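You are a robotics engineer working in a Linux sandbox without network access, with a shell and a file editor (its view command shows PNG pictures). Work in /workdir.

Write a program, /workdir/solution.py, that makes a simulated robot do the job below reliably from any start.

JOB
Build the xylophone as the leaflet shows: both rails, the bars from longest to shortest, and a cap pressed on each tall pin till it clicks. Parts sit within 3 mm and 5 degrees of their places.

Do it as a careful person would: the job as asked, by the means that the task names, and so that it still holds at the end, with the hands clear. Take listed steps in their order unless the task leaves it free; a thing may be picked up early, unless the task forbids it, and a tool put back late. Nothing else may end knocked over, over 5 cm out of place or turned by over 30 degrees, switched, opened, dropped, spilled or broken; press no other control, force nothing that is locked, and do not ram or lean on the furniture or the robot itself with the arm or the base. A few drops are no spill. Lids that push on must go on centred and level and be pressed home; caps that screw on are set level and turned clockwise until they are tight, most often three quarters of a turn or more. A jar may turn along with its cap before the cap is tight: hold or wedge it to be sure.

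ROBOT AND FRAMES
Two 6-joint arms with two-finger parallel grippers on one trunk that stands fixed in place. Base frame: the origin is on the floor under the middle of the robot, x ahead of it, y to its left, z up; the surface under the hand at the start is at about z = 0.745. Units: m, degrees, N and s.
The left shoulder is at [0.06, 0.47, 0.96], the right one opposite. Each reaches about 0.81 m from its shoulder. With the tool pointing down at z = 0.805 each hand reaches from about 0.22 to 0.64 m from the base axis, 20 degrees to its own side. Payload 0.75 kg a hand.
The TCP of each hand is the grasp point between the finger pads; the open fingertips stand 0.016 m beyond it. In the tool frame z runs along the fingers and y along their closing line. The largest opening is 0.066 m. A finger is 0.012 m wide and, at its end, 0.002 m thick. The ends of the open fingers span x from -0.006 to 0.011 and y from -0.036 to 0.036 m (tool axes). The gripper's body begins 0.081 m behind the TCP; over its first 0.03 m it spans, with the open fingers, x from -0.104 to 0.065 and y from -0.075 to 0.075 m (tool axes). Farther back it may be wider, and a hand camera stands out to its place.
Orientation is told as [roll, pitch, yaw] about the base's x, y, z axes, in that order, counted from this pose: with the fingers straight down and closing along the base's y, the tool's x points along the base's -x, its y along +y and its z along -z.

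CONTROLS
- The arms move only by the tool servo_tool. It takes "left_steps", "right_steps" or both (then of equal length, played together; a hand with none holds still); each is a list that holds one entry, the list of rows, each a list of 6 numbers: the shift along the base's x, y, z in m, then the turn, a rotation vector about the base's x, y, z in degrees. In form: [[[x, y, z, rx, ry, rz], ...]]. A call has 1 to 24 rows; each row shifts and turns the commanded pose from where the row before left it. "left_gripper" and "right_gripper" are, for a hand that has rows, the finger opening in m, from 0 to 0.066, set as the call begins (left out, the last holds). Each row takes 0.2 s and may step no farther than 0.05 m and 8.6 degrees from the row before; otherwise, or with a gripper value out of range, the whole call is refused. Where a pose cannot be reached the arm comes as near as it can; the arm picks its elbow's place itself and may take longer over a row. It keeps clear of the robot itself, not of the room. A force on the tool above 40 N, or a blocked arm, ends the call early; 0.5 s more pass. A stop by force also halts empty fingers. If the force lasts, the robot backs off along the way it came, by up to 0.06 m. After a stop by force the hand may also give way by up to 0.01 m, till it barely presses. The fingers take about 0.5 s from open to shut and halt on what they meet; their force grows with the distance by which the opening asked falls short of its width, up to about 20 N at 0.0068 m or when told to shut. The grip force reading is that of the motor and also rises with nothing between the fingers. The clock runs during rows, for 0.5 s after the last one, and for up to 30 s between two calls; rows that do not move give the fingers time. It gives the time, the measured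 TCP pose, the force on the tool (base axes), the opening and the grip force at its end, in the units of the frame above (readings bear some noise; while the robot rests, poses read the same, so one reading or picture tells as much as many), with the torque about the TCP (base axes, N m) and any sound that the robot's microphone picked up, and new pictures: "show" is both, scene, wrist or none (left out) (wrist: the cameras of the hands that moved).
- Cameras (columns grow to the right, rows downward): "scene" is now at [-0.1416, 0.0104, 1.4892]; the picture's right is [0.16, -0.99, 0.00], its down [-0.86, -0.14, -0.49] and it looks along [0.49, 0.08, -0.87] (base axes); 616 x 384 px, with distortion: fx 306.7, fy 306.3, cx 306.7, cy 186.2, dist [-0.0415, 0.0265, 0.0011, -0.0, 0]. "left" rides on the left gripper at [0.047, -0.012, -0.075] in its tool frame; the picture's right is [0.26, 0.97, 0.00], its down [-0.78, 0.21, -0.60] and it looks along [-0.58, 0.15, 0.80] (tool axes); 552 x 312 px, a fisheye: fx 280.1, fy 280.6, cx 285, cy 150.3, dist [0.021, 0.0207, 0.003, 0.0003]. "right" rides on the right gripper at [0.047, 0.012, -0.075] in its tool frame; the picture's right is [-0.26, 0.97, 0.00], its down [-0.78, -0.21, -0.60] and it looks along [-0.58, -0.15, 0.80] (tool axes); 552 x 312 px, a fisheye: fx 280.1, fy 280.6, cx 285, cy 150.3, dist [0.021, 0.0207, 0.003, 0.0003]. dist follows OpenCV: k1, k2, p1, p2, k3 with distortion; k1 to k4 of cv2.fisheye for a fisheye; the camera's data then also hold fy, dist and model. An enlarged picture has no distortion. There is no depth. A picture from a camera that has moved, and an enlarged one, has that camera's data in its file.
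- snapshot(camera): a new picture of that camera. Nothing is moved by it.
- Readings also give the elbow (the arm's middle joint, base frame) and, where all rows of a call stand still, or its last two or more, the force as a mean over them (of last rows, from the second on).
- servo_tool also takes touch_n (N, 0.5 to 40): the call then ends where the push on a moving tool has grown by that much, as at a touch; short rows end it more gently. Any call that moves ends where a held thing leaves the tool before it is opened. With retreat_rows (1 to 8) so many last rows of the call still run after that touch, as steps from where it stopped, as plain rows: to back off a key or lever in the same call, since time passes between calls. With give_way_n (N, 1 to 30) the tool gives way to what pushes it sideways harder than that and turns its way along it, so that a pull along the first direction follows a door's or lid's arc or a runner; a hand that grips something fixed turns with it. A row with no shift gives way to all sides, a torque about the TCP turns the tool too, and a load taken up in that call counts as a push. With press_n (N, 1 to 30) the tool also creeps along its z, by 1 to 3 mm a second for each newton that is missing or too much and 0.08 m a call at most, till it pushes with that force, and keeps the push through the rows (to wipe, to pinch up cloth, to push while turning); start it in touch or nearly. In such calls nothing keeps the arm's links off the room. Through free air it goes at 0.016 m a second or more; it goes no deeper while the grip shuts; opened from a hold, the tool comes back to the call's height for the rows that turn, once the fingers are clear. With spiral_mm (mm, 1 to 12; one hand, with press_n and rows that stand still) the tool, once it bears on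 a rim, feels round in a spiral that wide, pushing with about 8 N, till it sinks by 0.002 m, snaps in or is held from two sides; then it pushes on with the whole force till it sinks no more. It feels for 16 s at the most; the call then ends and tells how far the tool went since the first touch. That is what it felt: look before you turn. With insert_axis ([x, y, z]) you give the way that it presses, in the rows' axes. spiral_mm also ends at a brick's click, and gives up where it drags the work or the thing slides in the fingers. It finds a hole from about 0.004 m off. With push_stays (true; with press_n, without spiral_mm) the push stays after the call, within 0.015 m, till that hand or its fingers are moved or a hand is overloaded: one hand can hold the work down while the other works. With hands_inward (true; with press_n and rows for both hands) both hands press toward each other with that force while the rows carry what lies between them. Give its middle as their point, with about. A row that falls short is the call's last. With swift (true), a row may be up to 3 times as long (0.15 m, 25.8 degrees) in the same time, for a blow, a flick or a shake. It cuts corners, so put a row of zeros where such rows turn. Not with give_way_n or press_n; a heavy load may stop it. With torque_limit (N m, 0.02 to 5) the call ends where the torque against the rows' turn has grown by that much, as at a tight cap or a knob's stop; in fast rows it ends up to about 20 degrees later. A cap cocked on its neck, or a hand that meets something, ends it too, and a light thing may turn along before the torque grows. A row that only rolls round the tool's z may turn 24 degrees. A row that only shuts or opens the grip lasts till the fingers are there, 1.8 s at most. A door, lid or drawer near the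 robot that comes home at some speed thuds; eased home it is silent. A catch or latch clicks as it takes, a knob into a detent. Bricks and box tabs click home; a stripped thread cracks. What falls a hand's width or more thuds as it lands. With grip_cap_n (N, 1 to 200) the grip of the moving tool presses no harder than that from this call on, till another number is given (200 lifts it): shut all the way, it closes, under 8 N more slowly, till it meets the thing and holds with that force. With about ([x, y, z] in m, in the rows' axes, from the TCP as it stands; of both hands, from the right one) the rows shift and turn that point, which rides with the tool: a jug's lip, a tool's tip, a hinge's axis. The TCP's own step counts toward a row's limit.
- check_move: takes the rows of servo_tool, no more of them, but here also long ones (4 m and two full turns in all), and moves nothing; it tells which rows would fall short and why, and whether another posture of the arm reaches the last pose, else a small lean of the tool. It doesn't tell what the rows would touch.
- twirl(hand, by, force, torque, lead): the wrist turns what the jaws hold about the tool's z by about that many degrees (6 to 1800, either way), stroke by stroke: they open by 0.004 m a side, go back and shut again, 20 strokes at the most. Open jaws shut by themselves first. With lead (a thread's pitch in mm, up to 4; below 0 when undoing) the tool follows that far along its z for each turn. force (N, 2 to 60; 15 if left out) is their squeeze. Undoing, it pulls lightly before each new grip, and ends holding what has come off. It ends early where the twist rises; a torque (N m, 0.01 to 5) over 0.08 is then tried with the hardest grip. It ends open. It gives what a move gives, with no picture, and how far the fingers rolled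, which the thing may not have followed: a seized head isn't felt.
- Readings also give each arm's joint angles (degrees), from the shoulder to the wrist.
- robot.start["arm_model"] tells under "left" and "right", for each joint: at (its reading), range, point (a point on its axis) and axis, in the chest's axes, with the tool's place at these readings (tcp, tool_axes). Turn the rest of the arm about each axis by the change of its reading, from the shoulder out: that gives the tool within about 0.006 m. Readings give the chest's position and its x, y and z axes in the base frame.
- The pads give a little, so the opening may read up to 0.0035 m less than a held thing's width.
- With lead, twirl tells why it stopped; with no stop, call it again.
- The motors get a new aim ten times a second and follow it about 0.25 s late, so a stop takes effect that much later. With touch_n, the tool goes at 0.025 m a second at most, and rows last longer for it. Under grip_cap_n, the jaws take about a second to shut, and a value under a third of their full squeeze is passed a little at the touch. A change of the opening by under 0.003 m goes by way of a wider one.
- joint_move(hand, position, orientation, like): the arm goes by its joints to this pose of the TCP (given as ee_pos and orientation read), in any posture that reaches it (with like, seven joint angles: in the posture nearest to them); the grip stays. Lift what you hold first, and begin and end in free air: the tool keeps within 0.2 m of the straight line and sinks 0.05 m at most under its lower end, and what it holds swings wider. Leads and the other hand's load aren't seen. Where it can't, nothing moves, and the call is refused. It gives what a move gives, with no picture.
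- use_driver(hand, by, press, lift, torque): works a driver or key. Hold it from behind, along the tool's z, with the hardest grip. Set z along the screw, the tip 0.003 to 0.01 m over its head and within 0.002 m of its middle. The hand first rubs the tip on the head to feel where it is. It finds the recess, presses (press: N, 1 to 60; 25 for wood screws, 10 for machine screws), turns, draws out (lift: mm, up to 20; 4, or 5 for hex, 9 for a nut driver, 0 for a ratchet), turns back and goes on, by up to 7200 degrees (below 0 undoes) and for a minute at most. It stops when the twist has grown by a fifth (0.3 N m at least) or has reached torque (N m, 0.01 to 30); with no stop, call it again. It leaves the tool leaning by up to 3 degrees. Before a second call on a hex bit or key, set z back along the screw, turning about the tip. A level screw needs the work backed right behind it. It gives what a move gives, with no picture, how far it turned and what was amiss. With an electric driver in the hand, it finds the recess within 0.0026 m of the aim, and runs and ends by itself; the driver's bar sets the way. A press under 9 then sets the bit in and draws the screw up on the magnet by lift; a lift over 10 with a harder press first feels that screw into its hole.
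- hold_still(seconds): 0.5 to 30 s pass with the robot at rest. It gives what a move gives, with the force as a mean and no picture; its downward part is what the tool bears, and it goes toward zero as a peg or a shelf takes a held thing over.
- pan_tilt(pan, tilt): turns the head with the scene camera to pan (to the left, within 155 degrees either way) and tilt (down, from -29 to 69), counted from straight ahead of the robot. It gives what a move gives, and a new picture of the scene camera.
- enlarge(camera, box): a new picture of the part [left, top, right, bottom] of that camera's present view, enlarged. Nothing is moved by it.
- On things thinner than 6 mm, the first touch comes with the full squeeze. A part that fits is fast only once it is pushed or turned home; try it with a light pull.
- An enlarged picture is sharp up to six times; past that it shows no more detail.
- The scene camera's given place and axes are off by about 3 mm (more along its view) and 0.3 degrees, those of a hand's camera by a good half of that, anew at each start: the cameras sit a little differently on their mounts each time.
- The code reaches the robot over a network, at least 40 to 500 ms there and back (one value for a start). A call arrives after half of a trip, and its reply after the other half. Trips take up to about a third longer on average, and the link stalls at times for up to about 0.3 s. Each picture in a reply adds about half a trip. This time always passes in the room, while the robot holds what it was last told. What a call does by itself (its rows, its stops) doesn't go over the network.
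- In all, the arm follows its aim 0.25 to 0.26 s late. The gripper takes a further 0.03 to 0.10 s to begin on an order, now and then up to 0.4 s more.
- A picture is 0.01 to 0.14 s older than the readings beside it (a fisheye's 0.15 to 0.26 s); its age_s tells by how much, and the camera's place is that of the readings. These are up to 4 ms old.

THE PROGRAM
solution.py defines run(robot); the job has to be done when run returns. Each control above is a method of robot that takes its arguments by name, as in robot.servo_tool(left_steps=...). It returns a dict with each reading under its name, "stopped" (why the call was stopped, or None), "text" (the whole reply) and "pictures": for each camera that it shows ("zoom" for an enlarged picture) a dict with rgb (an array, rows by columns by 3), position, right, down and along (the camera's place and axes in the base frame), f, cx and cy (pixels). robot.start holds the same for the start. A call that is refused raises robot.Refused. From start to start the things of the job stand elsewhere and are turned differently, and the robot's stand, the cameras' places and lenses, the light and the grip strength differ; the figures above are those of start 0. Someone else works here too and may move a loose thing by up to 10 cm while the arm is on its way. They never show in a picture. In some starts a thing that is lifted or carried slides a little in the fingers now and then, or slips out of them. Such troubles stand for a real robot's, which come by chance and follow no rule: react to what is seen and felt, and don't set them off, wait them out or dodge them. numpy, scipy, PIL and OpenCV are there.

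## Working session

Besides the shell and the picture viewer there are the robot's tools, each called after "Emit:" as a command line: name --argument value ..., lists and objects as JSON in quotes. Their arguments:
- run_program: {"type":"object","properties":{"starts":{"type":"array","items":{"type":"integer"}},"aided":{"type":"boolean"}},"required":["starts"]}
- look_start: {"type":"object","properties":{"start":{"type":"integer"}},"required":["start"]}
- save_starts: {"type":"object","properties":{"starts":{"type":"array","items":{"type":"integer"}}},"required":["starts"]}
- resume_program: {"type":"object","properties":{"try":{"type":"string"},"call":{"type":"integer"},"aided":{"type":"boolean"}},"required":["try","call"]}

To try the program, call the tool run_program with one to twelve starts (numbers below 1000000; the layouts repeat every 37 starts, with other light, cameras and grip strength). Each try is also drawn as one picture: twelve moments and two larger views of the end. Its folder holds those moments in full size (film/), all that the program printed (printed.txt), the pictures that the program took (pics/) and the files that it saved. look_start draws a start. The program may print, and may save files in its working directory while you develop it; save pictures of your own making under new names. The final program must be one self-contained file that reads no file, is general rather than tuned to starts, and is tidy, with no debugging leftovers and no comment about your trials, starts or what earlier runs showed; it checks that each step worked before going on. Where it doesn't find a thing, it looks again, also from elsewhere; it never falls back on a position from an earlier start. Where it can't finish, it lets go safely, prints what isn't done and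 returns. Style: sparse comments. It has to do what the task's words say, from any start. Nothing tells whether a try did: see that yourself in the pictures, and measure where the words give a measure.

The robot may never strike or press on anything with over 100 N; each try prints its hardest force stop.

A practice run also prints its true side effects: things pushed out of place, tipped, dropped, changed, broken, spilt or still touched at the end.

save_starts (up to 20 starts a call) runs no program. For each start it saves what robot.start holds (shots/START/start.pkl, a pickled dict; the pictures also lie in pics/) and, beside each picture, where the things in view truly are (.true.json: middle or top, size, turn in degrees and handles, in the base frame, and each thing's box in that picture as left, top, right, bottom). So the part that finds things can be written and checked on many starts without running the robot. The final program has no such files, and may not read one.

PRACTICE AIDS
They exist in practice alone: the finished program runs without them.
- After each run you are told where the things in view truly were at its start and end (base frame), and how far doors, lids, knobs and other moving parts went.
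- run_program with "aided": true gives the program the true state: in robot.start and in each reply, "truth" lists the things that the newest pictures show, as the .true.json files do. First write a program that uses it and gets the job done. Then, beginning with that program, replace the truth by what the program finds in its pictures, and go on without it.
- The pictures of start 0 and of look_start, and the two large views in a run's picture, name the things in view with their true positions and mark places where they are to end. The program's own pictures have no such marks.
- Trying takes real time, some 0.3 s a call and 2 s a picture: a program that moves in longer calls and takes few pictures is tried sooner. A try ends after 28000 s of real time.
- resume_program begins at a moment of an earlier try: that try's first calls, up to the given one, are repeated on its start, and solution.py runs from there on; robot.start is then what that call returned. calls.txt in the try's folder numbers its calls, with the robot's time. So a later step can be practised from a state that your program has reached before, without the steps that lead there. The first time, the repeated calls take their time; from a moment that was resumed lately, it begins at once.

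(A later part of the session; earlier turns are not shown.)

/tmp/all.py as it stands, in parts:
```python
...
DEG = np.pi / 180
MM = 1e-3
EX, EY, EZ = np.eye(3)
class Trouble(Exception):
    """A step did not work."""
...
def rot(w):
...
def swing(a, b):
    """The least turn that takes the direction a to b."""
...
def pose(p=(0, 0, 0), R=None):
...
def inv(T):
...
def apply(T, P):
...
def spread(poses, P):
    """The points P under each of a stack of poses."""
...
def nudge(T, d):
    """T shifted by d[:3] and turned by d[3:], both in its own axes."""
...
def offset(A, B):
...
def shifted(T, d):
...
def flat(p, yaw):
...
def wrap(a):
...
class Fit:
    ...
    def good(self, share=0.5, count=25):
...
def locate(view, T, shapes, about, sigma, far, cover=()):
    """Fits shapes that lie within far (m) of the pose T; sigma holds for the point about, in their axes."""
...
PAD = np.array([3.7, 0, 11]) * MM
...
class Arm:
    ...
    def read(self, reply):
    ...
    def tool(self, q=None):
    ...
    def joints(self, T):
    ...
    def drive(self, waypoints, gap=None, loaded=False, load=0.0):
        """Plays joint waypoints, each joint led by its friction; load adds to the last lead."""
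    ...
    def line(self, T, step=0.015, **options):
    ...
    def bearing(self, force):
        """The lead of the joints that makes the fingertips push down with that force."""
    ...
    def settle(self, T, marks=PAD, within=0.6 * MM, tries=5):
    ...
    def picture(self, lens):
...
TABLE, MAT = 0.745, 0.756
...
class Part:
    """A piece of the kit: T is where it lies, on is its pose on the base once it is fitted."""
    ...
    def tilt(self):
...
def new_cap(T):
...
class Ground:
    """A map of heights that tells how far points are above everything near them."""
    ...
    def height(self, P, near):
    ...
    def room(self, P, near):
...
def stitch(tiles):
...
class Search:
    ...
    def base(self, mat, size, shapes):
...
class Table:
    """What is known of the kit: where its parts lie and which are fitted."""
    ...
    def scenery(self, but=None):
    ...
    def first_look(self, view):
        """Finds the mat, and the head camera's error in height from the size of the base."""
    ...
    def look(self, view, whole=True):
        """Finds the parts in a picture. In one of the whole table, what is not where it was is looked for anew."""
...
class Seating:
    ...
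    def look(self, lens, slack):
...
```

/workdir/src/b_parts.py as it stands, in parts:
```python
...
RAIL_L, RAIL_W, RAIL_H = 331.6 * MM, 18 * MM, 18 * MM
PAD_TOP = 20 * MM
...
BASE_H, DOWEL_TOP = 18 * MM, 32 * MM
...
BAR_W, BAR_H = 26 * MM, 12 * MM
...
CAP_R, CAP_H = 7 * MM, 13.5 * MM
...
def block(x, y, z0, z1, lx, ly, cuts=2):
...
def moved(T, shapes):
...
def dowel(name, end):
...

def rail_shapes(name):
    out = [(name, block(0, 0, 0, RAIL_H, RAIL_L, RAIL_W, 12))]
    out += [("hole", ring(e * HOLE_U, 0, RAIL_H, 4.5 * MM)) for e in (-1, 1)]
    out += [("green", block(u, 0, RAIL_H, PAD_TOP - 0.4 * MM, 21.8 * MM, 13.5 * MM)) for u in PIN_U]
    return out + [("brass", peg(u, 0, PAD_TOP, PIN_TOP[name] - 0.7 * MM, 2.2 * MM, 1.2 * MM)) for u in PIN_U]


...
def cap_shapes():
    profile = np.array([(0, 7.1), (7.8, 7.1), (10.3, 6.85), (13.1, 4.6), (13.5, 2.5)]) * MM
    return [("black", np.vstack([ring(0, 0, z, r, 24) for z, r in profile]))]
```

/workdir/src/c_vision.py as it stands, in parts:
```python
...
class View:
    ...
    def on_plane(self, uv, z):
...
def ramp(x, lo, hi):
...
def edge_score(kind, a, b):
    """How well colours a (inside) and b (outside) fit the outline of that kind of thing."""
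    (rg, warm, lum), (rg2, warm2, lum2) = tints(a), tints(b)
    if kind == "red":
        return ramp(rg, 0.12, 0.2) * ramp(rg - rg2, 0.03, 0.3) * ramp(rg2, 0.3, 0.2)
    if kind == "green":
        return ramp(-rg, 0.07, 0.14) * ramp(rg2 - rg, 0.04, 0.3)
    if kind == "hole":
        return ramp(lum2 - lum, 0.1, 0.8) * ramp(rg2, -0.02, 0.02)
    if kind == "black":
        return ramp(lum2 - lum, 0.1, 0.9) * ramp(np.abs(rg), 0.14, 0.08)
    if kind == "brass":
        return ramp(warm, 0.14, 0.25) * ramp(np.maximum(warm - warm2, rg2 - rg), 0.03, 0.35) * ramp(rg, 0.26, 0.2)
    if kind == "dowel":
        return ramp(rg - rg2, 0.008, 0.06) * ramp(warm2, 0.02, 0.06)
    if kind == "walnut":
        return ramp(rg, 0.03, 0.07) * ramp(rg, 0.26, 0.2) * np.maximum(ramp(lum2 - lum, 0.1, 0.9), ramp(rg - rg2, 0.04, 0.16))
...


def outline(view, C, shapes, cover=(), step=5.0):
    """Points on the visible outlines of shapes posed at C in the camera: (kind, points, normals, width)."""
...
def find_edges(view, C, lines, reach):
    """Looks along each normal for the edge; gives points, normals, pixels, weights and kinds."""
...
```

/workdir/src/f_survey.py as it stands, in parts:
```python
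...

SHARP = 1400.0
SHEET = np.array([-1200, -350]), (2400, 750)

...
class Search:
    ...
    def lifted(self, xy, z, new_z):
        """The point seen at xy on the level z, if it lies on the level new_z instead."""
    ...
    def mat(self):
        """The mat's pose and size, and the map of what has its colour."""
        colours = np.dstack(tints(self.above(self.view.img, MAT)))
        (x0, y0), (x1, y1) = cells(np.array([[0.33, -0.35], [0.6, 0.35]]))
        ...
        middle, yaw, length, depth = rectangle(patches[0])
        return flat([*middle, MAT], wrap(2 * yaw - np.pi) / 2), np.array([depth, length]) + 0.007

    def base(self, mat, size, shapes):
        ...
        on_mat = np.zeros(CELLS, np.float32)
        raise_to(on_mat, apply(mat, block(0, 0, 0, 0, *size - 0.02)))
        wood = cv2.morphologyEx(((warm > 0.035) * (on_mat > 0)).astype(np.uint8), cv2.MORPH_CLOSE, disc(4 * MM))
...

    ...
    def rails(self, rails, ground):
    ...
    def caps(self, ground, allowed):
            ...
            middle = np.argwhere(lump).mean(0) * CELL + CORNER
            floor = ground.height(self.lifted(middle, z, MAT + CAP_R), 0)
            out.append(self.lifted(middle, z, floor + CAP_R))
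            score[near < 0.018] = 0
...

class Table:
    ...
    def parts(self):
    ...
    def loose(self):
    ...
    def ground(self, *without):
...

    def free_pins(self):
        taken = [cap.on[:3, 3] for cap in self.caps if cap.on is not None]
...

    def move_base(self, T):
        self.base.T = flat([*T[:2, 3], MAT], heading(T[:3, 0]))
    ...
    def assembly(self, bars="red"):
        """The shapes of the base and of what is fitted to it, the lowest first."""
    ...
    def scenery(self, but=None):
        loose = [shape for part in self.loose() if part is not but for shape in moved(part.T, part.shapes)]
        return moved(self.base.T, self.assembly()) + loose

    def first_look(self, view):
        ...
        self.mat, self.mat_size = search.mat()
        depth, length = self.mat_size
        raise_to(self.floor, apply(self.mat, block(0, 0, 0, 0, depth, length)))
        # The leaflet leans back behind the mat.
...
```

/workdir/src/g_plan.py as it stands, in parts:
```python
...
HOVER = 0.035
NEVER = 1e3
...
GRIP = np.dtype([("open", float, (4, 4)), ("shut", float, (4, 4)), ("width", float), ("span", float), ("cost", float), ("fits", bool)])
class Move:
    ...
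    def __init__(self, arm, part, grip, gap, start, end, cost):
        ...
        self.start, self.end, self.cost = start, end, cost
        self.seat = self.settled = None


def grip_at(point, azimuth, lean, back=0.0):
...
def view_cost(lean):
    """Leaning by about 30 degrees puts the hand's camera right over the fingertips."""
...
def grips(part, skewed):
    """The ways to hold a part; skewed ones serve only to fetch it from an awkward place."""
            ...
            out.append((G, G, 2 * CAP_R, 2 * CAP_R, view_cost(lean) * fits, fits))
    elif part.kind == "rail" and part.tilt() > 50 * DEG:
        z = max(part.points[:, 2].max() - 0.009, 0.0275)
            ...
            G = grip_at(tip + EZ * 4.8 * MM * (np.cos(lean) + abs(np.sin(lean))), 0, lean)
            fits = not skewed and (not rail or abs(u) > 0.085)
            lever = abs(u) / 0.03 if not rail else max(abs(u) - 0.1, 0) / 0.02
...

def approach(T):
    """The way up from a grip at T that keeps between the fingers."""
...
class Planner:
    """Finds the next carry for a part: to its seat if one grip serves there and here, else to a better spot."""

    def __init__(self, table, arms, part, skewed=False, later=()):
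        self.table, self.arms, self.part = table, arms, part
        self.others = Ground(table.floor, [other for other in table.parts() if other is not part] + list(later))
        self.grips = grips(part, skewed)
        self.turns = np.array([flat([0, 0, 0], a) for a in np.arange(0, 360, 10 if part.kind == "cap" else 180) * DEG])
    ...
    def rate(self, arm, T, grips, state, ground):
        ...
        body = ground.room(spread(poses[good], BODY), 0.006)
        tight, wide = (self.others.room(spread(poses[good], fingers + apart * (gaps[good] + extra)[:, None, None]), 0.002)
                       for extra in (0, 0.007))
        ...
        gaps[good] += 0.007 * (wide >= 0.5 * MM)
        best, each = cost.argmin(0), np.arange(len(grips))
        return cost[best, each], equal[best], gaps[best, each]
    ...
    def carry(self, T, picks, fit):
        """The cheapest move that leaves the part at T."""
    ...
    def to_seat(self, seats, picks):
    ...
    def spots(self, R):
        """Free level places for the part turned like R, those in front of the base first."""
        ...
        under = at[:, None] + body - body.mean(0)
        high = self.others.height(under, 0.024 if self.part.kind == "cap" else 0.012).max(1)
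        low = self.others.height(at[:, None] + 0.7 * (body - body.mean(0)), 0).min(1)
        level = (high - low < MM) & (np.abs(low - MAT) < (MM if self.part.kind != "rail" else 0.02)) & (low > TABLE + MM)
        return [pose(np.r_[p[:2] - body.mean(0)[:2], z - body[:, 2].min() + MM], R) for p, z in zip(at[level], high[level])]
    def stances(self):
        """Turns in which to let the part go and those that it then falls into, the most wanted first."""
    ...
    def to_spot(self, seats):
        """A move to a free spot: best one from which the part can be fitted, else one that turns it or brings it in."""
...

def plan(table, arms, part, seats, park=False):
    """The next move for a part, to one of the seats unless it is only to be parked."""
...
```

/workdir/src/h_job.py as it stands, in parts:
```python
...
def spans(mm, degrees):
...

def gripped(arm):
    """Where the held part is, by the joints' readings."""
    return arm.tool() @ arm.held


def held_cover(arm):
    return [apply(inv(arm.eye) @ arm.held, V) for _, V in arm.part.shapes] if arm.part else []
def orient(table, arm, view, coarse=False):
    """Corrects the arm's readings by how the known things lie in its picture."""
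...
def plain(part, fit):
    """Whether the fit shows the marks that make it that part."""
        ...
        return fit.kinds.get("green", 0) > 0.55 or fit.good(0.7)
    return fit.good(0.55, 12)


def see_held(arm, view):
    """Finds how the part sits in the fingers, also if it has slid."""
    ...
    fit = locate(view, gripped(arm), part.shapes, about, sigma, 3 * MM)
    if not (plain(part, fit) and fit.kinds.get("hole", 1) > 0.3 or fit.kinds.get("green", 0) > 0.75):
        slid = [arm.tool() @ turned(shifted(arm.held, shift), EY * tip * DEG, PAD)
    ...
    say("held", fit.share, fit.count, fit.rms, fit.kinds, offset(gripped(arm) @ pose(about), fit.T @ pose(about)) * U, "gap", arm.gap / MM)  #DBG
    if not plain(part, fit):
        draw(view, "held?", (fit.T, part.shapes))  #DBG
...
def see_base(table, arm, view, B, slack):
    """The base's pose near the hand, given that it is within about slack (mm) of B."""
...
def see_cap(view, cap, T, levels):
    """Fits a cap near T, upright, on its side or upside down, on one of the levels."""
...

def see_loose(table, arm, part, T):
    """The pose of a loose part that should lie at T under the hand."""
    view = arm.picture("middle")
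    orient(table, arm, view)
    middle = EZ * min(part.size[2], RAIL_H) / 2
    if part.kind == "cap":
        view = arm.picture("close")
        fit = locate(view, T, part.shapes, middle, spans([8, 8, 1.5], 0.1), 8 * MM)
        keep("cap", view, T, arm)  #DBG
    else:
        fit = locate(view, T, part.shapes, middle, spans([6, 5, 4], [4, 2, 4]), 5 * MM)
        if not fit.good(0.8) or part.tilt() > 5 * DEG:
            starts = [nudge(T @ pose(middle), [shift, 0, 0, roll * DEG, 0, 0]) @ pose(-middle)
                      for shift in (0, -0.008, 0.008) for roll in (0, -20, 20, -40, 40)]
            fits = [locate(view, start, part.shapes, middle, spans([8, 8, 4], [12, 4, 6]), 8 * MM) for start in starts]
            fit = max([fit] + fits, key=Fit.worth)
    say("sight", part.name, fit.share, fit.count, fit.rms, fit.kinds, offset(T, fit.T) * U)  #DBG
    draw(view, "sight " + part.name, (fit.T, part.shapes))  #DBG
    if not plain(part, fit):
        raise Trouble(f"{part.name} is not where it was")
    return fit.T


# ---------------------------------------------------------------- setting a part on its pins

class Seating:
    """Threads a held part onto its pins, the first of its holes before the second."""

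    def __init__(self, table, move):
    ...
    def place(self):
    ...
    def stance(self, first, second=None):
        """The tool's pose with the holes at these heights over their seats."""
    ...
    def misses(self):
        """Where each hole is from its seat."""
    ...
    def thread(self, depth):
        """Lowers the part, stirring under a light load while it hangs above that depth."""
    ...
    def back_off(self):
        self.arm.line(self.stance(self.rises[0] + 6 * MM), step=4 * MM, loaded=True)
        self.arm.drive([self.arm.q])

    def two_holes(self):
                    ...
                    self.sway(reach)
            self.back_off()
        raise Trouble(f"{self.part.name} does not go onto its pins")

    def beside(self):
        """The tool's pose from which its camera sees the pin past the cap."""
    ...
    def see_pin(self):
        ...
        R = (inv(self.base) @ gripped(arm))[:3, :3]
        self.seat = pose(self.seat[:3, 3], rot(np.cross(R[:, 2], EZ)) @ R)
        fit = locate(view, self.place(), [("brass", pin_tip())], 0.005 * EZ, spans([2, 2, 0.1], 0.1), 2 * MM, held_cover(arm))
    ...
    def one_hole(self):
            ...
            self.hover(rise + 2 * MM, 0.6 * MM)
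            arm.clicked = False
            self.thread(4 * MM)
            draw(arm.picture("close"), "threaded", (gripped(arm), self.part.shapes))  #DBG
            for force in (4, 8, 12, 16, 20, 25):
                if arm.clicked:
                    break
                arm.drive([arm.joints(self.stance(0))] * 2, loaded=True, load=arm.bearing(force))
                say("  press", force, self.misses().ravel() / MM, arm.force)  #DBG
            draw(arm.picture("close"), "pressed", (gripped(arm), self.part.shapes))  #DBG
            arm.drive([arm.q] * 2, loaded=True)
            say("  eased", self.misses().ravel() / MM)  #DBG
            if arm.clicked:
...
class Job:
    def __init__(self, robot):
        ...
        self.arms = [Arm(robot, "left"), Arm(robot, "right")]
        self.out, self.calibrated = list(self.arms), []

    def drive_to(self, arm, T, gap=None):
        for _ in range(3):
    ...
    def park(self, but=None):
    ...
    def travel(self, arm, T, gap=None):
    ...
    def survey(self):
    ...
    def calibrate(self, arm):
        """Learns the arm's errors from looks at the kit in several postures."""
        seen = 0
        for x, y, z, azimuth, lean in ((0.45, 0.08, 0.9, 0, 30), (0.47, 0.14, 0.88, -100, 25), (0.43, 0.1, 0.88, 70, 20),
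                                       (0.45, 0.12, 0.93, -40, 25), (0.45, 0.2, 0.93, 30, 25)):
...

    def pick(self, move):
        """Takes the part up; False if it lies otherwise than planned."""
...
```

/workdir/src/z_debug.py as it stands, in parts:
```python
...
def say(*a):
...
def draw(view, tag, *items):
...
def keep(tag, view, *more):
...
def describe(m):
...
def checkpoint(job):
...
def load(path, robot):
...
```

View /tmp/m.png

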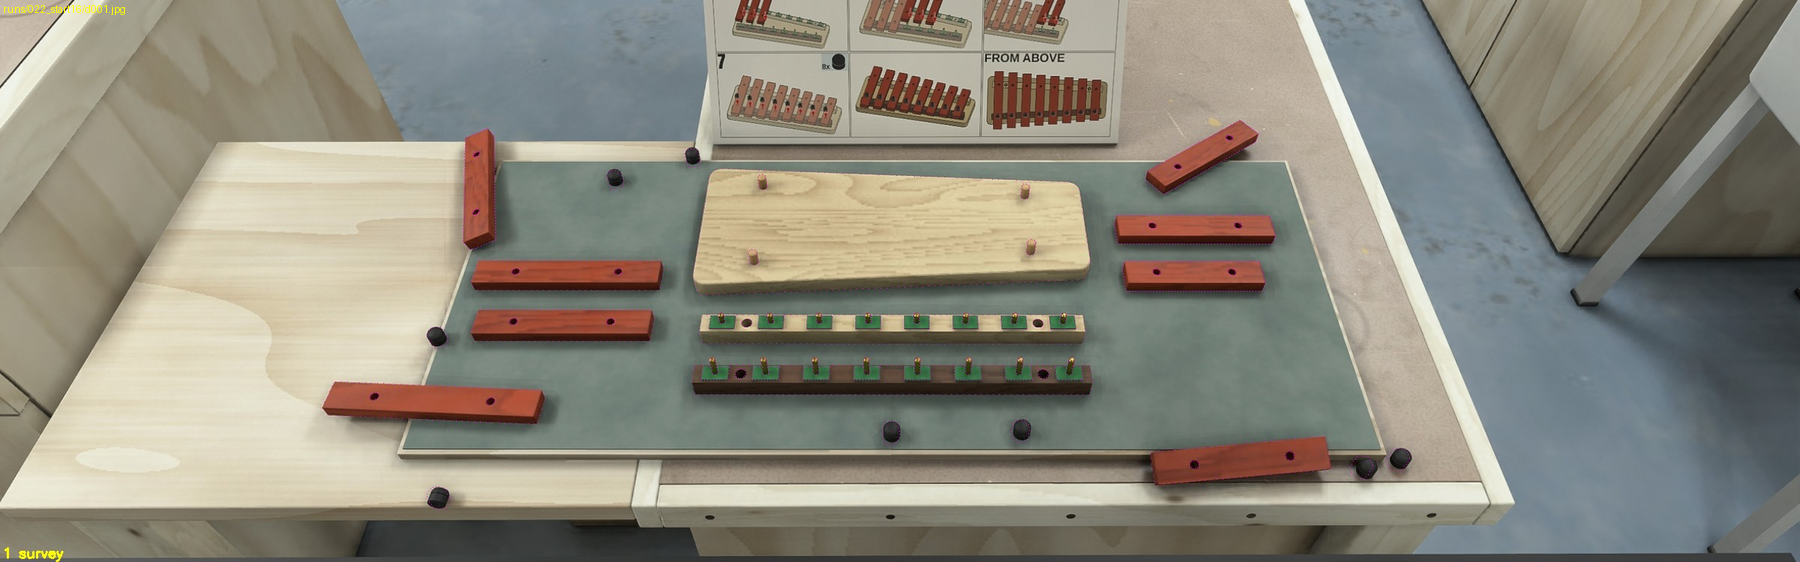

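```bash
cd /workdir; python3 - <<'E'
p='/workdir/src/b_parts.py'; s=open(p).read()
s=s.replace('[(0, 7.1), (7.8, 7.1), (10.3, 6.85), (13.1, 4.6), (13.5, 2.5)]','[(0, 6.85), (0.4, 7.05), (7.8, 7.05), (10.3, 6.8), (12, 5.6), (13.1, 4.3), (13.5, 2.5)]')
s=s.replace('''def rail_shapes(''','''def felt_shapes(size):
    t = np.linspace(-0.5, 0.5, 31)[:, None]
    sides = [np.c_[t, 0 * t + e] for e in (-0.5, 0.5)] + [np.c_[0 * t + e, t] for e in (-0.5, 0.5)]
    return [("felt", np.pad(np.vstack(sides) * size, ((0, 0), (0, 1))))]


def rail_shapes(''')
open(p,'w').write(s)
p='/workdir/src/c_vision.py'; s=open(p).read()
s=s.replace('''    if kind == "dowel":''','''    if kind == "felt":
        return ramp(warm2 - warm, 0.02, 0.08) * ramp(lum2 - lum, 0.05, 0.3) * ramp(np.abs(rg + 0.025), 0.06, 0.04) * ramp(rg2, 0.14, 0.1)
    if kind == "dowel":''')
open(p,'w').write(s)
E
cat > /tmp/t.py <<'E'
exec(open('/workdir/exp/dev.py').read())
for s in (0,1,6,7,9,10,11,17):
    L=pickle.load(open(f'runs/005_start{s}/log.pkl','rb')); v=stitch([r['pictures']['zoom'] for k,r in L if k=='zoom']); t=Table(); t.first_look(v); t.look(v)
    size=t.mat_size-.007; C=inv(v.T)@t.mat; cover=[apply(inv(v.T),V) for _,V in t.scenery()]
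    X,n,uv,w,k=find_edges(v,C,outline(v,C,felt_shapes(size),cover),8); P=apply(inv(t.mat),v.on_plane(uv,MAT)); o=[]
    for ax in(0,1):
        e=[np.median(P[(w>.3)&(np.abs(X[:,ax]-sg*size[ax]/2)<1e-4),ax]) for sg in(-1,1)]; o+=[e[1]-e[0],(e[0]+e[1])/2]
    print(s,size*1000,np.array(o)*1000,'%.2f'%(w>.3).mean(),offset(t.base.T,t.mat)[[0,1,5]]*[1000,1000,57])
E
python3 /tmp/t.py
```

```text
0 [328. 788.] [332.81  -0.59 791.76   0.72] 0.99 [-65.61  -0.8   -0.04]
1 [330.86 790.66] [332.78  -0.67 792.54  -0.07] 1.00 [-65.94   0.14   0.  ]
6 [329.72 790.18] [331.62  -0.65 791.77   0.02] 0.92 [-65.41   0.17   0.05]
7 [331.46 791.39] [332.19  -1.15 791.62   0.12] 0.98 [-64.9   -1.11  -0.14]
9 [330.39 789.48] [333.04  -0.38 791.45   0.41] 1.00 [-65.68  -1.16   0.02]
10 [329.63 788.67] [332.74  -0.91 792.06  -0.28] 0.98 [-65.31   0.35   0.02]
11 [328. 788.] [333.12  -0.55 791.62   0.81] 1.00 [-85.8   -4.36   6.21]
17 [332. 792.] [334.14  -2.31 791.24   0.94] 0.79 [-63.77  -0.88  -0.01]
```

```bash
cd /workdir; python3 - <<'E'
def sub(p,a,b,n=1):
    s=open(p).read(); assert a in s,(p,a); open(p,'w').write(s.replace(a,b,n))
def cut(p,a,b,new):
    s=open(p).read(); i=s.index(a); j=s.index(b,i) if b else len(s); open(p,'w').write(s[:i]+new+s[j:])
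F='/workdir/src/f_survey.py'; G='/workdir/src/g_plan.py'; H='/workdir/src/h_job.py'
sub(F,'''        """The mat's pose and size, and the map of what has its colour."""''','''        """The pose and size of the mat's felt."""''')
sub(F,'''        return flat([*middle, MAT], wrap(2 * yaw - np.pi) / 2), np.array([depth, length]) + 0.007
''','''        T, size = flat([*middle, MAT], wrap(2 * yaw - np.pi) / 2), np.array([depth, length])
        C = inv(self.view.T) @ T
        X, _, uv, weight, _ = find_edges(self.view, C, outline(self.view, C, felt_shapes(size)), 9)
        seen, sides = apply(inv(T), self.view.on_plane(uv, MAT)), np.outer([-0.5, 0.5], size)
        for (end, axis), side in np.ndenumerate(sides.copy()):
            on = (weight > 0.3) & (np.abs(X[:, axis] - side) < 0.1 * MM)
            sides[end, axis] = np.median(seen[on, axis]) if on.sum() > 8 else side
        return T @ pose([*sides.mean(0), 0]), sides[1] - sides[0]
''')
sub(F,'block(0, 0, 0, 0, *size - 0.02)','block(0, 0, 0, 0, *size - 0.015)')
sub(F,'''        depth, length = self.mat_size
''','''        depth, length = self.mat_size + 2 * RIM
''')
sub(F,'''SHARP = 1400.0
''','''RIM = 3.5 * MM
SHARP = 1400.0
''')
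sub(F,'''        return moved(self.base.T, self.assembly()) + loose
''','''        return moved(self.mat, felt_shapes(self.mat_size)) + moved(self.base.T, self.assembly()) + loose
''')
sub(F,'''            floor = ground.height(self.lifted(middle, z, MAT + CAP_R), 0)
''','''            floor = max(ground.height(self.lifted(middle, z, level + CAP_R), near) for level, near in ((MAT, 0), (TABLE, 0.004)))
''')
sub(F,'''    def free_pins(self):''','''    def to_come(self):
        """Stand-ins for the rails and bars that are still to be fitted, in their seats."""
        return [Part(part.kind, part.name, part.shapes, part.size, self.base.T @ seat)
                for part, seat in self.seats.items() if part.on is None]

    def free_pins(self):''')
# planner
sub(G,'''        self.seat = self.settled = None
''','''        self.seat = self.settled = None
        self.skewed = False
''')
cut(G,'''    if part.kind == "cap":
        for lean in''','''    elif part.kind == "rail" and''','''    if part.kind == "cap":
        ways = [(lean, 0) for lean in np.r_[-42:45:3, 51:310:3]] + list(product(range(-42, 45, 7), (-2.5, 2.5)))
        for lean, aside in ways:
            G = grip_at(np.array([aside * MM, 0, CAP_H / 2]), 0, lean * DEG, (3.2 if lean < 45 else 2.2) * MM)
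            cost = view_cost(lean * DEG) * (lean < 45) + abs(aside)
            out.append((G, G, 2 * CAP_R, 2 * CAP_R + 0.004 * skewed, cost, lean < 45 and not aside))
''')
cut(G,'''        tight, wide = (self.others''','''        best, each =''','''        bare, tight, roomy, wide = (self.others.room(spread(poses[good], fingers + apart * (gaps[good] + extra)[:, None, None]), near) > 0.5 * MM
                                    for extra, near in ((0, 0), (0, 0.002), (0, 0.004), (0.007, 0.002)))
        cost[good] += NEVER * ((body < 0.003) | ~bare) + 3 * ramp(body, 0.012, 0.003) + 7 * ~tight + 1.5 * ~roomy + 1.5 * ~wide
        cost[~good] = NEVER
        gaps[good] += 0.007 * wide
''')
sub(G,'''    def __init__(self, table, arms, part, skewed=False, later=()):
        self.table, self.arms, self.part = table, arms, part
        self.others = Ground(table.floor, [other for other in table.parts() if other is not part] + list(later))
''','''    def __init__(self, table, arms, part, skewed=False, later=False):
        self.table, self.arms, self.part = table, arms, part
        self.others = table.ground(part)
        self.finished = Ground(self.others.z, table.to_come())
        self.others = self.finished if later else self.others
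''')
sub(G,'''        high = self.others.height(under,''','''        high = self.finished.height(under,''')
sub(G,'''& (np.abs(low - MAT) < (MM if self.part.kind != "rail" else 0.02)) & (low > TABLE + MM)''','''& (np.abs(low - MAT) < MM)''')
sub(G,'''            fits = not skewed and (not rail or abs(u) > 0.085)''','''            fits = not skewed and (not rail or 0.085 < abs(u) < 0.12)''')
cut(G,'def plan(',None,'''    def least(self):
        return min((cost[0] for _, cost, _, _ in self.here.values()), default=NEVER)

    def to_ground(self, arm):
        """The move that lays down what the arm holds, as level as it can."""
        G, T = inv(arm.held), gripped(arm)
        picks = {arm: (np.array([(G, G, arm.width, arm.width, 0, False)], GRIP), np.zeros(1), [T], [arm.gap])}
        for R in [loose for loose, _ in self.stances()] + [rot(EZ * yaw * DEG) @ T[:3, :3] for yaw in (0, 45, -45, 90, -90)]:
            for spot in self.spots(R)[:60:4]:
                move = self.carry(spot, picks, False)
                if move:
                    return move
        return None


def plan(table, arms, part, seats, park=False):
    """The next move for a part, to one of the seats unless it is only to be parked."""
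    planner = Planner(table, arms, part)
    direct = None if park else planner.to_seat(seats, planner.here)
    if direct and direct.cost < 9:
        return direct
    staged = planner.to_spot(seats)
    if direct and not (staged and staged.cost + 3 < direct.cost):
        return direct
    if staged and (part.kind != "cap" or planner.least() < 7):
        return staged
    if part.kind == "cap" and part.tilt() > 0.1:
        part.T = pose(part.middle() - EZ * CAP_H / 2)
    elif staged:
        return staged
    move = Planner(table, arms, part, skewed=True).to_spot(seats)
    if move:
        move.skewed = True
    return move


def in_the_way(table, arms, part):
    """Whether a loose part lies on the base, or where the finished kit would bar the way to it."""
    kit, body = Ground(table.floor * 0, [table.base] + table.to_come()), apply(part.T, part.body)
    if kit.height(body, 0.002).any():
        return True
    return kit.height(body, 0.08).any() and Planner(table, arms, part, later=True).least() > max(7, Planner(table, arms, part).least() + 2)


def seat_in_reach(table, arms, part):
    planner = Planner(table, arms, part)
    usual = grips(Part(part.kind, part.name, part.shapes, part.size, pose()), False)
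    return bool(planner.picks(table.base.T @ table.seats[part], usual[usual["fits"]], planner.others))
''')
sub(G,'''def approach(T):''','''def gripped(arm):
    """Where the held part is, by the joints' readings."""
    return arm.tool() @ arm.held


def approach(T):''')
cut(H,'def gripped(arm):','def held_cover','')
cut(H,'def see_loose(','''# ---------------------------------------------------------------- setting''','''def see_loose(table, arm, part, T):
    """The pose of a loose part that should lie at T under the hand."""
    view = arm.picture("wide" if part.kind == "cap" else "middle")
    orient(table, arm, view)
    middle = EZ * min(part.size[2], RAIL_H) / 2
    if part.kind == "cap":
        view = arm.picture("close")
        keep("cap", view, T, arm)  #DBG
        fit = see_cap(view, part, T, MAT + np.array([TABLE - MAT, 0, BAR_H, BASE_H, BASE_H + PAD_TOP + BAR_H]))
    else:
        fit = locate(view, T, part.shapes, middle, spans([6, 5, 4], [4, 2, 4]), 5 * MM)
        if not (fit.good(0.8) and plain(part, fit)) or part.tilt() > 5 * DEG:
            starts = [nudge(T @ pose(middle), [shift, 0, 0, roll * DEG, 0, 0]) @ pose(-middle)
                      for shift in (0, -0.008, 0.008) for roll in (0, -20, 20, -40, 40)]
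            fits = [locate(view, start, part.shapes, middle, spans([8, 8, 4], [12, 4, 6]), 8 * MM) for start in starts]
            fit = max([fit] + fits, key=Fit.worth)
    say("sight", part.name, fit.share, fit.count, fit.rms, fit.kinds, offset(T, fit.T) * U)  #DBG
    draw(view, "sight " + part.name, (fit.T, part.shapes))  #DBG
    if not plain(part, fit):
        if part.kind == "cap":
            table.ghosts.append(part.middle())
        part.T = None
        raise Trouble(f"{part.name} is not where it was")
    return fit.T


''')
sub(H,'''    return fit.good(0.55, 12)
''','''    return fit.good(0.55, 12) and fit.kinds.get("hole", 1) > 0.25
''')
sub(H,'''    if not (plain(part, fit) and fit.kinds.get("hole", 1) > 0.3 or fit.kinds.get("green", 0) > 0.75):''','''    if not plain(part, fit):''')
cut(H,'''            arm.clicked = False
            self.thread(4''','''            self.back_off()
            arm.line(self.beside''','''            arm.clicked = False
            if self.thread(4 * MM):
                for force in (9, 13, 16, 20, 24, 28):
                    if not arm.clicked:
                        arm.drive([arm.joints(self.stance(0))] * 2, loaded=True, load=arm.bearing(force))
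                        say("  press", force, self.misses().ravel() / MM, arm.force)  #DBG
                arm.drive([arm.q] * 2, loaded=True)
            if arm.clicked:
                return
            draw(arm.picture("close"), "no click", (gripped(arm), self.part.shapes))  #DBG
''')
sub(H,'''self.seat = pose(self.seat[:3, 3], rot(np.cross(R[:, 2], EZ)) @ R)''','''self.seat = pose(self.seat[:3, 3], swing(R[:, 2], EZ) @ R)''')
sub(H,'''        self.arm.line(self.stance(self.rises[0] + 6 * MM), step=4 * MM, loaded=True)
        self.arm.drive([self.arm.q])
''','''        for extra in np.array([6, 14, 24]) * MM:
            if self.misses()[:, 2].min() < self.rises[0] + 2 * MM:
                self.arm.line(self.stance(self.rises[0] + extra), step=4 * MM, loaded=True)
        self.arm.drive([self.arm.q])
''')
sub(H,'''    def beside(self):''','''    def check(self):
        """Looks at the part after it has been let go; gives its pose and whether that is its seat."""
        arm, part = self.arm, self.part
        view = arm.picture({"rail": "wide", "bar": "middle", "cap": "close"}[part.kind])
        sigma = spans(3, 0.1 if part.kind == "cap" else 3)
        starts = [self.stance(*heights) @ arm.held for heights in ([0], self.rises[:1] * 0.7, [0, self.rises[-1]], [self.rises[0], 0])[:2 * len(self.holes)]]
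        fits = [locate(view, T, part.shapes, self.holes[0], sigma, 4 * MM) for T in starts]
        fit = max(fits, key=Fit.worth)
        off = np.abs(apply(inv(self.place()) @ fit.T, self.holes) - self.holes)
        say("check", fit.share, fit.count, fit.kinds, off.ravel() / MM)  #DBG
        draw(view, "check", (fit.T, part.shapes))  #DBG
        if not plain(part, fit):
            part.T = None
            raise Trouble(f"{part.name} is not seen in its seat")
        return fit.T, off.max() < 5 * MM

    def beside(self):''')
cut(H,'''    def pick(self, move):''',None,'''    def close_in(self, arm, T):
        """Lowers the open fingers to the pose T."""
        arm.line(shifted(T, approach(T) * 0.012), step=0.008)
        arm.settle(shifted(T, approach(T) * 0.010), within=MM, tries=2)
        arm.line(T, step=0.005)
        miss = arm.settle(T, within=0.9 * MM, tries=2)
        say("  at grip", miss / MM, offset(T, arm.tool()) * U)  #DBG
        if miss > 2.5 * MM:
            raise Trouble("the fingers are stopped on their way down")

    def pick(self, move):
        """Takes the part up; False if it lies otherwise than planned."""
        arm, part, grip = move.arm, move.part, move.grip
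        cap, aim_at = part.kind == "cap", move.start @ grip["open"]
        self.travel(arm, shifted(aim_at, approach(aim_at) * HOVER), move.gap)
        part.T = T = see_loose(self.table, arm, part, move.start)
        if cap and move.skewed:
            T = pose(part.middle() - EZ * CAP_H / 2, move.start[:3, :3])
        change = offset(move.start, T)
        if np.linalg.norm(change[:3]) > (0.006 if move.cost < 4 else 0.003) or np.linalg.norm(change[3:]) > 7 * DEG:
            return False
        self.close_in(arm, T @ grip["open"])
        for _ in range(2):
            arm.grip(0)
            say("  gripped", arm.gap / MM, offset(T @ grip["open"], arm.tool()) * U)  #DBG
            if -3.6 * MM < arm.gap - grip["width"] < (4 if move.skewed else 1.5) * MM:
                break
        else:
            arm.grip(move.gap)
            raise Trouble(f"the fingers missed {part.name}")
        held = inv(arm.tool()) @ T @ grip["open"] @ inv(grip["shut"])
        arm.part, arm.width, arm.held = part, arm.gap, shifted(held, EY * (inv(grip["shut"]) - held)[1, 3] * cap)
        arm.line(shifted(arm.tool(), approach(arm.tool()) * 0.02), step=0.007)
        if not cap:
            view = arm.picture("middle")
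            see_held(arm, view)
            draw(view, "held", (gripped(arm), part.shapes))  #DBG
        return True

    def release(self, arm, extra):
        gap, arm.part = arm.width + extra, None
        arm.grip(gap)
        arm.line(shifted(arm.tool(), approach(arm.tool()) * HOVER), step=0.007)

    def put_down(self, move, look=True):
        arm, part = move.arm, move.part
        self.travel(arm, shifted(move.end, EZ * 0.016) @ inv(arm.held))
        if look:
            view = arm.picture("wide")
            if part.kind != "cap":
                see_held(arm, view)
            orient(self.table, arm, view)
        arm.line(shifted(move.end, EZ * 0.004) @ inv(arm.held), step=0.005)
        arm.line(move.end @ inv(arm.held), step=0.002, loaded=True)
        say("  put down", offset(move.end, gripped(arm)) * U)  #DBG
        self.release(arm, 0.012)
        part.T = move.settled

    def mount(self, move):
        table, arm, part = self.table, move.arm, move.part
        seating = Seating(table, move)
        if part.kind == "cap":
            self.travel(arm, shifted(seating.beside(), EZ * 0.006))
            seating.look("wide", 4)
            seating.one_hole()
        else:
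            self.travel(arm, seating.stance(seating.rises[0] + 0.016))
            seating.look("wide", 4)
            seating.two_holes()
        self.release(arm, 0.007)
        part.T, seated = seating.check()
        part.on = seating.seat if seated else None
        shift = np.linalg.norm(apply(seating.base, table.base.body) - apply(table.base.T, table.base.body), axis=1).max()
        say("  base shift", shift / MM)  #DBG
        table.move_base(seating.base if shift > 0.004 else table.base.T)

    def draw_base_in(self):
        """Pulls one end of the base a little nearer by a dowel, so that the far rail's seat comes into reach."""
        table, pull, options = self.table, -0.032 * EX, []
        for end in (-1, 1):
            knob = new_cap(table.base.T @ pose(dowel("walnut", end)))
            for arm, (ways, cost, starts, gaps) in Planner(table, self.arms, knob).here.items():
                far = np.linalg.norm(apply(table.base.T, dowel("maple", end)) - arm.shoulder)
                options.append((far + 0.005 * cost[0], arm, starts[0] @ ways[0]["open"], gaps[0]))
        if not options or self.pulls == 2:
            raise Trouble("the base is out of reach")
        self.pulls += 1
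        _, arm, T, gap = min(options, key=lambda option: option[0])
        self.calibrate(arm)
        self.travel(arm, shifted(T, EZ * HOVER), gap)
        T = see_base(table, arm, arm.picture("wide"), table.base.T, 4) @ inv(table.base.T) @ T
        self.close_in(arm, T)
        arm.grip(0)
        goal = shifted(T, pull)
        for _ in range(4):
            if apply(arm.tool(), PAD)[0] > apply(goal, PAD)[0] + 0.003:
                arm.line(shifted(goal, EX * (goal[0, 3] - arm.tool()[0, 3]) * 0), step=0.004, loaded=False)
                say("  pulled", offset(T, arm.tool()) * U, arm.gap / MM)  #DBG
        arm.drive([arm.q])
        arm.width = arm.gap
        self.release(arm, 0.012)
        self.survey()

    def let_go(self, arm):
        """Lifts the hand clear, and lays down what it holds."""
        if arm.part is None and arm.gap < 0.01:
            arm.grip(0.014)
        if arm.tool()[2, 3] < MAT + 0.08:
            arm.line(shifted(arm.tool(), approach(arm.tool()) * 0.03), step=0.007)
        if arm.part:
            part = arm.part
            part.T = gripped(arm)
            move = Planner(self.table, [arm], part).to_ground(arm)
            if move:
                self.put_down(move, look=False)
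            else:
                drop = self.table.ground(part).room(apply(part.T, part.body), 0)
                arm.line(shifted(arm.tool(), -EZ * drop), step=0.005, loaded=True)
                self.release(arm, 0.012)
            part.T = None

    def next_move(self):
        table, arms = self.table, self.arms
        due = next((part for part in table.rails + table.bars if part.on is None), None)
        if due is None:
            pins = table.free_pins()
            side = self.out[0].side if self.out else 1
            caps = sorted((cap for cap in table.loose()), key=lambda cap: (cap is not self.last, -side * cap.T[1, 3]))
            return next(filter(None, (plan(table, arms, cap, [pins[0], pins[-1]][::int(np.sign(cap.T[1, 3] - table.base.T[1, 3]))]) for cap in caps)), None)
        if due.T is None:
            return None
        for part in table.loose():
            if part is not due and part.T.tobytes() not in self.cleared:
                move = in_the_way(table, arms, part) and plan(table, arms, part, table.seats_for(part), park=True)
                if move:
                    return move
                self.cleared.add(part.T.tobytes())
        if due is table.rails[0] and not seat_in_reach(table, arms, due):
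            self.draw_base_in()
            return self.next_move()
        return plan(table, arms, due, table.seats_for(due))

    def step(self):
        move = self.next_move()
        if move is None:
            raise Trouble("the next part is not found or not in reach")
        say("MOVE", move.part.name, describe(move))  #DBG
        self.calibrate(move.arm)
        self.last = move.part
        if self.pick(move):
            self.put_down(move) if move.seat is None else self.mount(move)

    def build(self):
        troubles, steps = 0, 0
        stale = self.table.mat is None
        while self.table.free_pins() and troubles < 6 and steps < 70:
            try:
                if stale:
                    for arm in self.out:
                        self.let_go(arm)
                    self.survey()
                    stale = False
                checkpoint(self)  #DBG
                steps += 1
                self.step()
            except Trouble as trouble:
                say("TROUBLE", trouble)  #DBG
                troubles, stale = troubles + 1, True
        for arm in self.out:
            self.let_go(arm)
        self.park()
        say("DONE" if not self.table.free_pins() else "FAILED", "troubles", troubles, "steps", steps)  #DBG


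def run(robot):
    Job(robot).build()
''')
sub(H,'''        self.out, self.calibrated = list(self.arms), []
''','''        self.out, self.calibrated = list(self.arms), []
        self.cleared, self.last, self.pulls = set(), None, 0
''')
sub(H,'''        seen = 0
        for x, y''','''        if arm in self.calibrated:
            return
        seen = 0
        for x, y''')
sub(H,'''            return next(filter(None, (plan(table, arms, cap, [pins[0], pins[-1]][::int(np.sign(cap.T[1, 3] - table.base.T[1, 3]))]) for cap in caps)), None)''','''            return next(filter(None, (plan(table, arms, cap, table.seats_for(cap)) for cap in caps)), None)''')
sub(H,'''            pins = table.free_pins()
''','')
sub(F,'''    def move_base(self''','''    def seats_for(self, part):
        """A part's seat; for a cap, the free pin at its own end of the row."""
        if part.kind != "cap":
            return [self.seats[part]]
        return [self.free_pins()[0 if part.T[1, 3] > 0 else -1]]

    def move_base(self''')
sub(H,'''                arm.line(shifted(goal, EX * (goal[0, 3] - arm.tool()[0, 3]) * 0), step=0.004, loaded=False)''','''                arm.line(goal, step=0.004)''')
E
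cat > exp/pl.py <<'E'
exec(open('/workdir/exp/dev.py').read())
exec(open('/workdir/src/z_debug.py').read().split('class Counted')[0])
import gzip
class Rb: pass
def load(path):
    class Loader(pickle.Unpickler):
        def persistent_load(s,k): return None if k=='robot' else globals()[k]
    return Loader(gzip.open(path)).load()
if __name__=='__main__':
  for s in map(int,sys.argv[1:]):
    rb=Rb(); rb.start=pickle.load(open(f'shots/{s}/start.pkl','rb')); j=Job(rb); t=j.table; t0=time.time()
    L=pickle.load(open(f'runs/005_start{s}/log.pkl','rb')); v=stitch([r['pictures']['zoom'] for k,r in L if k=='zoom']); t.first_look(v); t.look(v); o=[]
    while t.free_pins() and len(o)<40:
        m=j.next_move()
        if m is None: o.append('NONE'+str([c.T[:3,3]*1000 for c in t.loose()])); break
        p=m.part; j.last=p; j.out=[m.arm]; d=describe(m).split()
        o.append(m.arm.name[0] if m.seat is not None and m.cost<3 else p.name+':'+' '.join(d[:1]+d[2:3]+d[5:10]+d[13:]))
        if m.seat is None: p.T=m.settled
        else: p.on=m.seat; t.move_base(t.base.T)
    print(s,'%.0fs'%(time.time()-t0),' | '.join(o),flush=True)
E
(python3 exp/pl.py 0 1 6 7 > /tmp/a.txt 2>&1 &  python3 exp/pl.py 9 10 11 17 > /tmp/b.txt 2>&1; wait); cat /tmp/a.txt /tmp/b.txt
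```

```text
0 58s r | l | l | l | l | l | r | r | bar 7:right 0.668,-0.335,0.751 0.38,-0.02,90 u-9 z9 l34 c4 skew0,8 | r | r | r | r | r | l | l | l | l | l
1 47s a cap:left 0.716,0.227,0.745 0.47,0.13,10 u-2 z9 l33 c1 | the maple rail:left 0.337,0.131,0.754 0.36,0.13,-90 u-21 z28 l0 c2 | l | l | l | l | l | l | bar 5:right 0.599,-0.172,0.756 0.41,0.10,75 u0 z9 l30 c1 | l | bar 6:left 0.474,-0.151,0.756 seat u-58 z14 l41 c8 | bar 7:right 0.652,-0.168,0.756 seat u-54 z9 l41 c5 | r | r | r | a cap:right 0.335,-0.182,0.745 seat u2 z9 l-39 c9 | l | l | l | l | l
6 87s r | l | l | l | l | l | r | r | bar 7:right 0.644,-0.315,0.750 0.37,0.01,90 u-27 z9 l39 c8 skew-12,-8 | r | bar 8:right 0.464,-0.398,0.750 0.37,0.01,15 u0 z11 l28 c6 skew0,-8 | r | r | r | r | a cap:right 0.281,-0.190,0.745 0.37,0.01,0 u-3 z10 l7 c6 | l | l | l | a cap:left 0.288,0.077,0.745 0.37,0.01,0 u-3 z10 l7 c6 | l | l
7 77s a cap:left 0.619,0.069,0.756 0.31,0.02,20 u2 z9 l-33 c10 | l | l | l | l | l | l | r | r | r | bar 8:right 0.297,-0.318,0.756 0.37,-0.01,90 u0 z9 l39 c7 skew-12,-8 | r | r | r | r | l | l | a cap:left 0.277,0.332,0.745 0.37,-0.01,0 u2 z10 l0 c7 | l | l | l
9 54s l | l | l | l | l | l | r | r | r | r | r | r | r | r | l | l | l | l
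10 43s l | l | l | l | l | l | r | r | r | r | a cap:right 0.311,-0.344,0.745 0.37,0.06,0 u-4 z10 l28 c4 | l | l | l | l | l | r | r | r
11 62s r | l | bar 1:left 0.301,0.227,0.754 0.41,-0.02,-120 u0 z9 l34 c6 skew12,8 | l | l | l | l | r | r | r | r | r | r | r | r | l | l | l | l
17 68s a cap:left 0.679,0.122,0.745 0.33,-0.02,-150 u-2 z9 l36 c5 | r | l | l | l | bar 3:left 0.305,0.389,0.755 seat u-41 z9 l38 c4 | l | r | r | r | r | r | r | r | r | l | l | l | a cap:left 0.300,0.130,0.745 seat u-1 z10 l9 c3
```

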